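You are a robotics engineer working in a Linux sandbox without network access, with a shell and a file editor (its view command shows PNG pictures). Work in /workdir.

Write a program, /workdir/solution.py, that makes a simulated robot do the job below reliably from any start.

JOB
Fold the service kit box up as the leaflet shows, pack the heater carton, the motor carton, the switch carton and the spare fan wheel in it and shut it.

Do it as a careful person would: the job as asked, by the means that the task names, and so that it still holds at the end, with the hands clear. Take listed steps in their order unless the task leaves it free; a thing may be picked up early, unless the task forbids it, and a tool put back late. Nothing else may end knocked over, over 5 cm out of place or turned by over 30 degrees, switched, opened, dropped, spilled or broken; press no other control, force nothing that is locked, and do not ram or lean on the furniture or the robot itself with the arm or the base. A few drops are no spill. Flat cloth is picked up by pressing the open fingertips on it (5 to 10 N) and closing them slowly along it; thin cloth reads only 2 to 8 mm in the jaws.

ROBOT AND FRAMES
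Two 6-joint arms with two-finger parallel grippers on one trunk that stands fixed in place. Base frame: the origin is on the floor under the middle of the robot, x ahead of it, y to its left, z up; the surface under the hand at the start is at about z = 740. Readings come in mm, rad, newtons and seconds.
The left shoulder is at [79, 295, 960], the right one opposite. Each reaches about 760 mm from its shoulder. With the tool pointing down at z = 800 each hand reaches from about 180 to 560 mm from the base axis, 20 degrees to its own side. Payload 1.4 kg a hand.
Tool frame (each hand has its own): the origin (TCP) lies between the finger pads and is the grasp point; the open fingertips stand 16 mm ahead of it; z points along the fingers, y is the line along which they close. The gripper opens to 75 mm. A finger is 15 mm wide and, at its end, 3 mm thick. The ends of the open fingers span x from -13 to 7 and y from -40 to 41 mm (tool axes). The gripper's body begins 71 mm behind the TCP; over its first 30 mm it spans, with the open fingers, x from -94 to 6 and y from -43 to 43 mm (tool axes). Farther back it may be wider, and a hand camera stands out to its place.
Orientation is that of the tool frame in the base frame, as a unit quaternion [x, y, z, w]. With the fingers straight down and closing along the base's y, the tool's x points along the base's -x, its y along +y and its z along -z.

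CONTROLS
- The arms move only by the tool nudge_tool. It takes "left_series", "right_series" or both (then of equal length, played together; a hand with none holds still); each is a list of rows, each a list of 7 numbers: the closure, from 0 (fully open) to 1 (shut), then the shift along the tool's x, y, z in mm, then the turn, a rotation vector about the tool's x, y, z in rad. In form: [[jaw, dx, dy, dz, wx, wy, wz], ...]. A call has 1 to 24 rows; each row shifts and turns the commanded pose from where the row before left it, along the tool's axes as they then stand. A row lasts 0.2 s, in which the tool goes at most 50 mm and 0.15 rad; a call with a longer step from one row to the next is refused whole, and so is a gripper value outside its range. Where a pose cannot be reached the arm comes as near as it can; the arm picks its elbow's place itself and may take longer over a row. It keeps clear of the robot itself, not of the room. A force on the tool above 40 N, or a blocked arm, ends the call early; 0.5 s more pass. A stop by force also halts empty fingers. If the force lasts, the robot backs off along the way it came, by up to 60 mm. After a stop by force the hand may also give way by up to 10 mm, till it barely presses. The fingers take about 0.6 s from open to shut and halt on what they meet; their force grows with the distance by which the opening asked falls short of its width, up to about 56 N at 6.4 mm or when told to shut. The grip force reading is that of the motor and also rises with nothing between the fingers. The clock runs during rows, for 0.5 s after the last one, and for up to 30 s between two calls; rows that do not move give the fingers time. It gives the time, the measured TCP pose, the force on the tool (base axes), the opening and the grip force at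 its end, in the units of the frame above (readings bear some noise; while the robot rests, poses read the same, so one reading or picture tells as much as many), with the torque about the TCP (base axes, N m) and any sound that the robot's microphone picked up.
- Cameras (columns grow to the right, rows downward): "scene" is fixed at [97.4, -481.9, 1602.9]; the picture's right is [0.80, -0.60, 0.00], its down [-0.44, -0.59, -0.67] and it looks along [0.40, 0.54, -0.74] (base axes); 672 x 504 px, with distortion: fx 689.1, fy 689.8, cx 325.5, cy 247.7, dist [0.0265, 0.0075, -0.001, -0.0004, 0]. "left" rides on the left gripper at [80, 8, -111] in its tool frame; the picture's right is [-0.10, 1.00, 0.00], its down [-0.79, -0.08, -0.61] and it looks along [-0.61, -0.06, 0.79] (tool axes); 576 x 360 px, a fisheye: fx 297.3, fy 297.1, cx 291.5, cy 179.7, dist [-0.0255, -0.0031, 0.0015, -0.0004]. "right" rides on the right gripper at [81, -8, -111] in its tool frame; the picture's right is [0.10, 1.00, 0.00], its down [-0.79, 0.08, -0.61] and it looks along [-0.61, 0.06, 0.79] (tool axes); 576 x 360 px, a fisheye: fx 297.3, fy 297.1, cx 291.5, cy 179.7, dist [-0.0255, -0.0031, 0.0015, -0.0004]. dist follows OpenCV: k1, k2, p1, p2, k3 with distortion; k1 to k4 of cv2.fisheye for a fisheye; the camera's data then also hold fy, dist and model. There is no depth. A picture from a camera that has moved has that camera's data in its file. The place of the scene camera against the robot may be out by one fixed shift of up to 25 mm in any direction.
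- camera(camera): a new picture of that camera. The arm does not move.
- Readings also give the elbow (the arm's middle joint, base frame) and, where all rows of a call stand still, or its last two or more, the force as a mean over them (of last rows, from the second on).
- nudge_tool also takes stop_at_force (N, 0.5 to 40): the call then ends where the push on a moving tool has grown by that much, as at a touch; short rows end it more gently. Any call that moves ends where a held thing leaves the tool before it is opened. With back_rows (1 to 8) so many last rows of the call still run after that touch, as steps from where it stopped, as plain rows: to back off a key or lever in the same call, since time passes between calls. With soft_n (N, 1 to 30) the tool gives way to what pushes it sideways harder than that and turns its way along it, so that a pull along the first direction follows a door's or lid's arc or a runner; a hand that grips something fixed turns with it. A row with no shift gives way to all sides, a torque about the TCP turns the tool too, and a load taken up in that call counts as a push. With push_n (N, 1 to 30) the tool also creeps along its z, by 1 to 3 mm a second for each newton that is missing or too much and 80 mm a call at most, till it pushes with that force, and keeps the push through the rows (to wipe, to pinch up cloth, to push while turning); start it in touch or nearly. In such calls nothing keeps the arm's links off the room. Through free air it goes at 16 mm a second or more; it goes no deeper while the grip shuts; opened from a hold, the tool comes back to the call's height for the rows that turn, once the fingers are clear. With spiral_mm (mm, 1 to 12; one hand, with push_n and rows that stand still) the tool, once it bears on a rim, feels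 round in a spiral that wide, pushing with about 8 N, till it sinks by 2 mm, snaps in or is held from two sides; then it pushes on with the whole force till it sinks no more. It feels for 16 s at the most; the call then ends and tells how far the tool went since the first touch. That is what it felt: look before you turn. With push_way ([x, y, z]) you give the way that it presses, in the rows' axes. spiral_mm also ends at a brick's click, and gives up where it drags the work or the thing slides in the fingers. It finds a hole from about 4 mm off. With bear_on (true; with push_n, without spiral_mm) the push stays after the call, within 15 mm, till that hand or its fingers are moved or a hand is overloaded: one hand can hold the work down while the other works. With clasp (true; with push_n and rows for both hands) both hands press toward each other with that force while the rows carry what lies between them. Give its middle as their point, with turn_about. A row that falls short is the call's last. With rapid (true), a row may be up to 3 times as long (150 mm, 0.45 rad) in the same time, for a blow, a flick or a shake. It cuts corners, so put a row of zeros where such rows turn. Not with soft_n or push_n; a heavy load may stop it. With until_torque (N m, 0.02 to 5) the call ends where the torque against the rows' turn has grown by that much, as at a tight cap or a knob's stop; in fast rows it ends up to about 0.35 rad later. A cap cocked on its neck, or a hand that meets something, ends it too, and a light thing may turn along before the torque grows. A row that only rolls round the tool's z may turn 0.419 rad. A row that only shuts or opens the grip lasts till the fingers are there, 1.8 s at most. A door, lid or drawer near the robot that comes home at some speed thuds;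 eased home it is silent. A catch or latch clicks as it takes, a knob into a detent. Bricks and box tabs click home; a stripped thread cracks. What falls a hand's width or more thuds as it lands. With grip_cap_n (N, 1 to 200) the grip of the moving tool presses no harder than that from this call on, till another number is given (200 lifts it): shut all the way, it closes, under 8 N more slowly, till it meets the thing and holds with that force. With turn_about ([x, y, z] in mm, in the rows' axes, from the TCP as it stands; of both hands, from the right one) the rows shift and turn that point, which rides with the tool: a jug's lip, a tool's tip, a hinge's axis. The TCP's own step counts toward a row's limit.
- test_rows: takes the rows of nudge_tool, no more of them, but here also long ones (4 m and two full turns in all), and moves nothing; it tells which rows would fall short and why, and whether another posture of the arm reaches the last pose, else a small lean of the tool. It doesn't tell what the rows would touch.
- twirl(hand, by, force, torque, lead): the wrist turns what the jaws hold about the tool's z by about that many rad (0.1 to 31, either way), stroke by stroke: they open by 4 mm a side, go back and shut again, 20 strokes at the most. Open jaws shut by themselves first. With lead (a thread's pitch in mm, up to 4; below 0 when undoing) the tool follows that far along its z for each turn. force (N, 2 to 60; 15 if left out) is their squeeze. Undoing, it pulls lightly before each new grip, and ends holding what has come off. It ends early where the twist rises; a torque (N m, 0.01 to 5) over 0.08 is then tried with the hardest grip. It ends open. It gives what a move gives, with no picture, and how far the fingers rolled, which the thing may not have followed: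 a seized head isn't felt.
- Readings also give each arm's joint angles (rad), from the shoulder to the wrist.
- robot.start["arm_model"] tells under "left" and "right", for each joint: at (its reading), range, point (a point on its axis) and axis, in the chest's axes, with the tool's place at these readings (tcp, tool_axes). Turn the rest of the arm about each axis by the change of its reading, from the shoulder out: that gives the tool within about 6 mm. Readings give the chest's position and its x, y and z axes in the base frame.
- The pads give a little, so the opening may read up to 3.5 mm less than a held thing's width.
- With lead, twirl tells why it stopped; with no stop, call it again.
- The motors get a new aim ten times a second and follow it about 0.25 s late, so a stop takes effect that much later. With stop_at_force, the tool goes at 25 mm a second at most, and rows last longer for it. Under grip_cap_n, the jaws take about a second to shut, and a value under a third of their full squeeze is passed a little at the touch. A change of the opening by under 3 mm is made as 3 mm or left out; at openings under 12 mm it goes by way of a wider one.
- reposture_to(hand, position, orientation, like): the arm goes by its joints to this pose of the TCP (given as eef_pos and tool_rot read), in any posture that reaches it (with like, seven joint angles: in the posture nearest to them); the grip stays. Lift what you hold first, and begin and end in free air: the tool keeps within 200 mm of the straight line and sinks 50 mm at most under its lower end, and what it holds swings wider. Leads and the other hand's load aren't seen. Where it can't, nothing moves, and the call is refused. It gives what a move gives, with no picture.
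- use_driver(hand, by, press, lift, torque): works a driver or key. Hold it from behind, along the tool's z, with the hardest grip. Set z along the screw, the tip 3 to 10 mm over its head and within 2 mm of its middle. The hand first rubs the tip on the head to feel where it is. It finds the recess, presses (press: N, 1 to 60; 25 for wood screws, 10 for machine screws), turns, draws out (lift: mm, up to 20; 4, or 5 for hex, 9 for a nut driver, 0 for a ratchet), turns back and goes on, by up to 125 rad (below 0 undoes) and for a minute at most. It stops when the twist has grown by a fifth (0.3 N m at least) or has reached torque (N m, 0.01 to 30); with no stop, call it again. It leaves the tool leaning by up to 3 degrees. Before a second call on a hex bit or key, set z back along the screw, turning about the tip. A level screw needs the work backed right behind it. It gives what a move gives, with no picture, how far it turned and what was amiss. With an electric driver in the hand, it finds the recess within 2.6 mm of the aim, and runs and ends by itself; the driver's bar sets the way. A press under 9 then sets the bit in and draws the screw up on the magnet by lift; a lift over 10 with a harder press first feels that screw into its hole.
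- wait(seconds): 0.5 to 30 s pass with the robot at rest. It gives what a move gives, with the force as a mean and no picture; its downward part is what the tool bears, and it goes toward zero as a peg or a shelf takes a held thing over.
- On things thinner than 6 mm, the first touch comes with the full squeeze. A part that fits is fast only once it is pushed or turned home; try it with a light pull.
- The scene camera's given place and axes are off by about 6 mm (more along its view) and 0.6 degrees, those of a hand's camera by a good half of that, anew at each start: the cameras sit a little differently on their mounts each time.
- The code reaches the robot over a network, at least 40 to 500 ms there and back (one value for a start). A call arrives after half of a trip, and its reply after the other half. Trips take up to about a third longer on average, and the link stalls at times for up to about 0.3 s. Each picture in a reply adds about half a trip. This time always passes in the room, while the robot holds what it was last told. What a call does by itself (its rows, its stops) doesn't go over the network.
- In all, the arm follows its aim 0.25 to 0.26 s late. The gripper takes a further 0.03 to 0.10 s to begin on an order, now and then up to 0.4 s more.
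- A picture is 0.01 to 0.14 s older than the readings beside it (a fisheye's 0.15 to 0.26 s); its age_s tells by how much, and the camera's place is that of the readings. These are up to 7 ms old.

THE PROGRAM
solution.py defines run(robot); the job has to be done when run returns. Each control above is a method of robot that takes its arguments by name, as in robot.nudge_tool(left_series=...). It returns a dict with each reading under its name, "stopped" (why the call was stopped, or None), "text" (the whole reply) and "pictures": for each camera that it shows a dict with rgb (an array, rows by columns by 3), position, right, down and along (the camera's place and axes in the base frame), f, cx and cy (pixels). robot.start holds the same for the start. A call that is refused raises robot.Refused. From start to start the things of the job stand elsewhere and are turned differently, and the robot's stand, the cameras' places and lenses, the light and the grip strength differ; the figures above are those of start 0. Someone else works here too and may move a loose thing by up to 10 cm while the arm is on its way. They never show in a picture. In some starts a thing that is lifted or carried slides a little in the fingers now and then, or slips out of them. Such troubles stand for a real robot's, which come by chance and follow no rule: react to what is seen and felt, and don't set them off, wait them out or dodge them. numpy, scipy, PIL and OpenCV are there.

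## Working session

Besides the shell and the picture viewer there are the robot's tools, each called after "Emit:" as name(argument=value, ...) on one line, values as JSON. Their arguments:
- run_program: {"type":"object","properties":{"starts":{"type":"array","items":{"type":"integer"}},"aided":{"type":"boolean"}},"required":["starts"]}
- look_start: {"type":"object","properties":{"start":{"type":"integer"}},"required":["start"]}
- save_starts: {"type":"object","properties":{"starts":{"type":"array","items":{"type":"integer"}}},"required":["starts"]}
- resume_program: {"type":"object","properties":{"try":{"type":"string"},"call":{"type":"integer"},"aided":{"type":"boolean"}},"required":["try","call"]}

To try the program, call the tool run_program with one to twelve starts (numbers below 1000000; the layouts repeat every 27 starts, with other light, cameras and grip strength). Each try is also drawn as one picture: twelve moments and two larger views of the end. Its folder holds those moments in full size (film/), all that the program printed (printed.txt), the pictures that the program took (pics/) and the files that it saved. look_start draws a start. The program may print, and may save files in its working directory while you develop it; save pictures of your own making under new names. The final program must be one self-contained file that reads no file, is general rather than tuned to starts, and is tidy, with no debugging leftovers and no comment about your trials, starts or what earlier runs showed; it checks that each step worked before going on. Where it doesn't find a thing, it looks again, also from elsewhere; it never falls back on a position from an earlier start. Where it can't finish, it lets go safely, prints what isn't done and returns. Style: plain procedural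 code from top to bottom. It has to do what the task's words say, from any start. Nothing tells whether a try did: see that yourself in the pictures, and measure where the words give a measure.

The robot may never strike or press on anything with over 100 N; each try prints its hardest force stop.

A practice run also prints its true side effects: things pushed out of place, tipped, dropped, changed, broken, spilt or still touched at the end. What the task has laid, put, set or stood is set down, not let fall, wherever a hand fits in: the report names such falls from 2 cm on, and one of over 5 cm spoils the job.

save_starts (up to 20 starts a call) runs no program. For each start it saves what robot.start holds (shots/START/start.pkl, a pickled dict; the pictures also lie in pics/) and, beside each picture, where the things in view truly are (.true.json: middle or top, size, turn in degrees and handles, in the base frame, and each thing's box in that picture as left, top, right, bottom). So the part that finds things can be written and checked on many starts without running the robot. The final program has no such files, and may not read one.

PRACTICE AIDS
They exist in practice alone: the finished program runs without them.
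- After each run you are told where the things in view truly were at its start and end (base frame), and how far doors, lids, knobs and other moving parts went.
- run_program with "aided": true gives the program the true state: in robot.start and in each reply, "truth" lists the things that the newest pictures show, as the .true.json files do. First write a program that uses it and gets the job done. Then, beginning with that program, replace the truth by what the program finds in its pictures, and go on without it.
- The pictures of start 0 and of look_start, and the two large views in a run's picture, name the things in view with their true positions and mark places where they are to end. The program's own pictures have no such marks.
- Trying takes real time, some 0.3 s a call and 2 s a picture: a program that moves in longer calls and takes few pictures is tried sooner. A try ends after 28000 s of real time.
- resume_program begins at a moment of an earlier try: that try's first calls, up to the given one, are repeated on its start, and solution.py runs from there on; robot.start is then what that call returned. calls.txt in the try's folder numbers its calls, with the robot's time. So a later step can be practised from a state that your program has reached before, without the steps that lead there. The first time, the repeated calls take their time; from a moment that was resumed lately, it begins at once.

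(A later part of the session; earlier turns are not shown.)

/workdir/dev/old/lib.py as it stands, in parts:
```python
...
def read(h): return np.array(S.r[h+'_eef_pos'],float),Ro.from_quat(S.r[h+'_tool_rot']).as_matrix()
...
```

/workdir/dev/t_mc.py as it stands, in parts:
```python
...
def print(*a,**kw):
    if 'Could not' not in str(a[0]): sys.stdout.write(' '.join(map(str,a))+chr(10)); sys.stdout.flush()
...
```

View /workdir/v/end_a.png

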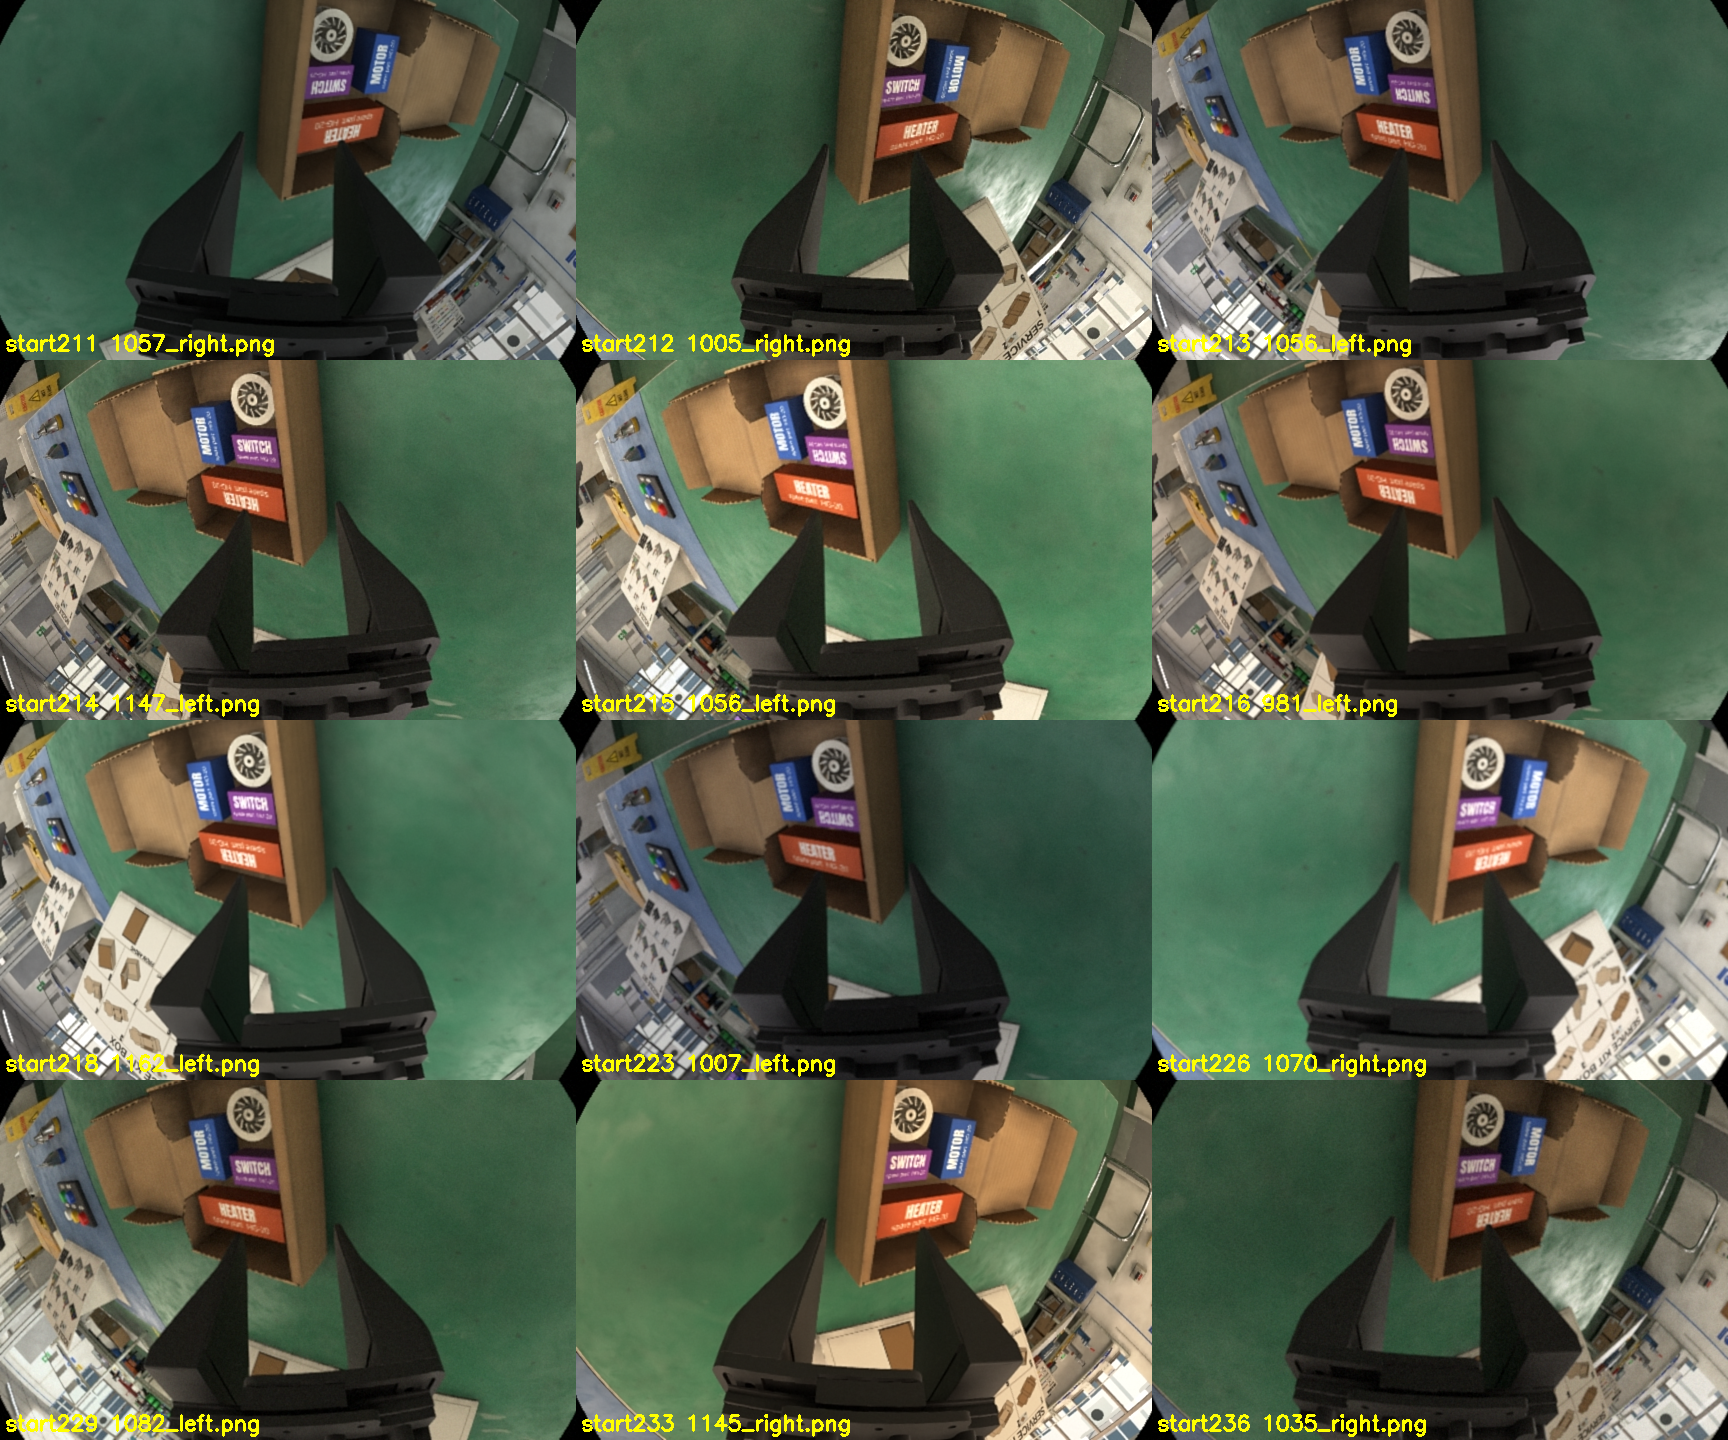

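View /workdir/v/end_b.png

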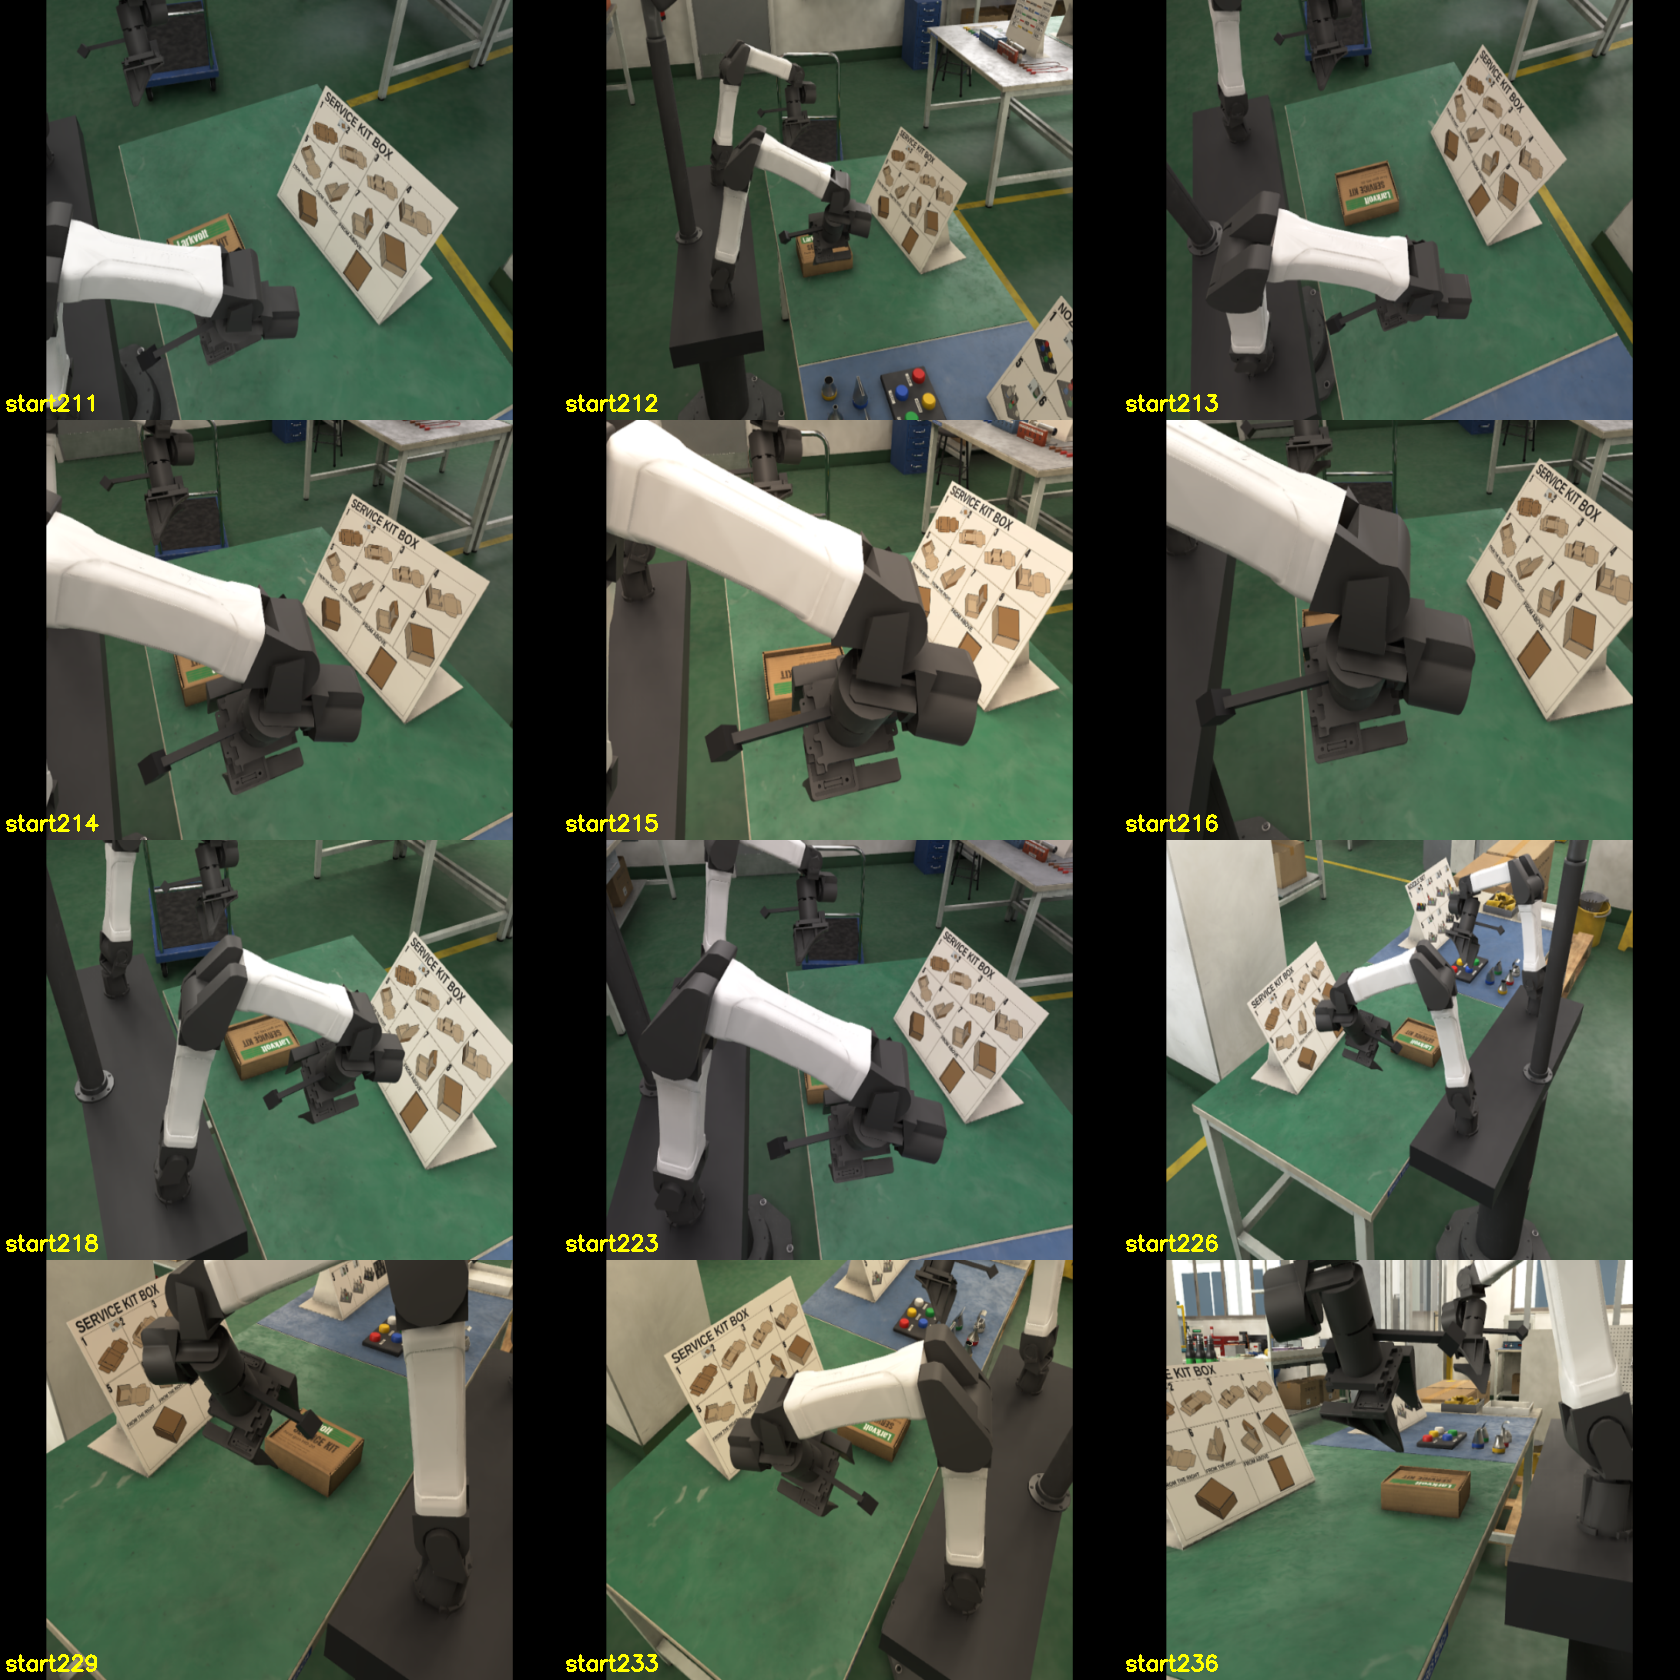

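```bash
cd /workdir && cmp solution.py runs/132_start236/solution.py && echo "identical to tested"; grep -nE "open\(|pickle|truth|imwrite|imread|TODO|debug|start [0-9]|run [0-9]" solution.py; awk 'length>120' solution.py | wc -l; python3 - <<'E'
import ast,re
s=open('/workdir/solution.py').read(); t=ast.parse(s)
names=[n.name for n in t.body if isinstance(n,(ast.FunctionDef,ast.ClassDef))]+[x.id for n in t.body if isinstance(n,ast.Assign) for g in n.targets for x in ast.walk(g) if isinstance(x,ast.Name)]
print('unused:',[n for n in names if len(re.findall(r'\b'+n+r'\b',s))<2])
E
grep -n "print(" solution.py; cat runs/132_*/printed.txt | cut -d: -f2- | sed -E 's/stopped in row [0-9]+ \((left|right) hand\): //; s/\(the readings.*//; s/; the commanded.*//' | sort | uniq -c
```

```text
identical to tested
0
unused: ['run']
1191:            print(f'The {hand} hand is hindered: {trouble}')
1203:            print(f'Could not {task} this time: {trouble}')
2169:            print(f'Stopped ({reason}). Not done: ' + ', '.join(task for task, _ in STEPS[index:]) + '.')
2171:    print('The box is folded, packed and shut.')
      3  the arm was blocked (hand on something outside)
      3  the force on the tool passed its limit at 40 N 
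      1  the force on the tool passed its limit at 42 N 
      2  the heater carton has been moved
      2  the held thing left the tool
      1  the inner wall did not come down
      1  the inner wall does not give way
      1  the spare fan wheel has been moved
      3  the switch carton has been moved
     12 The box is folded, packed and shut.
```

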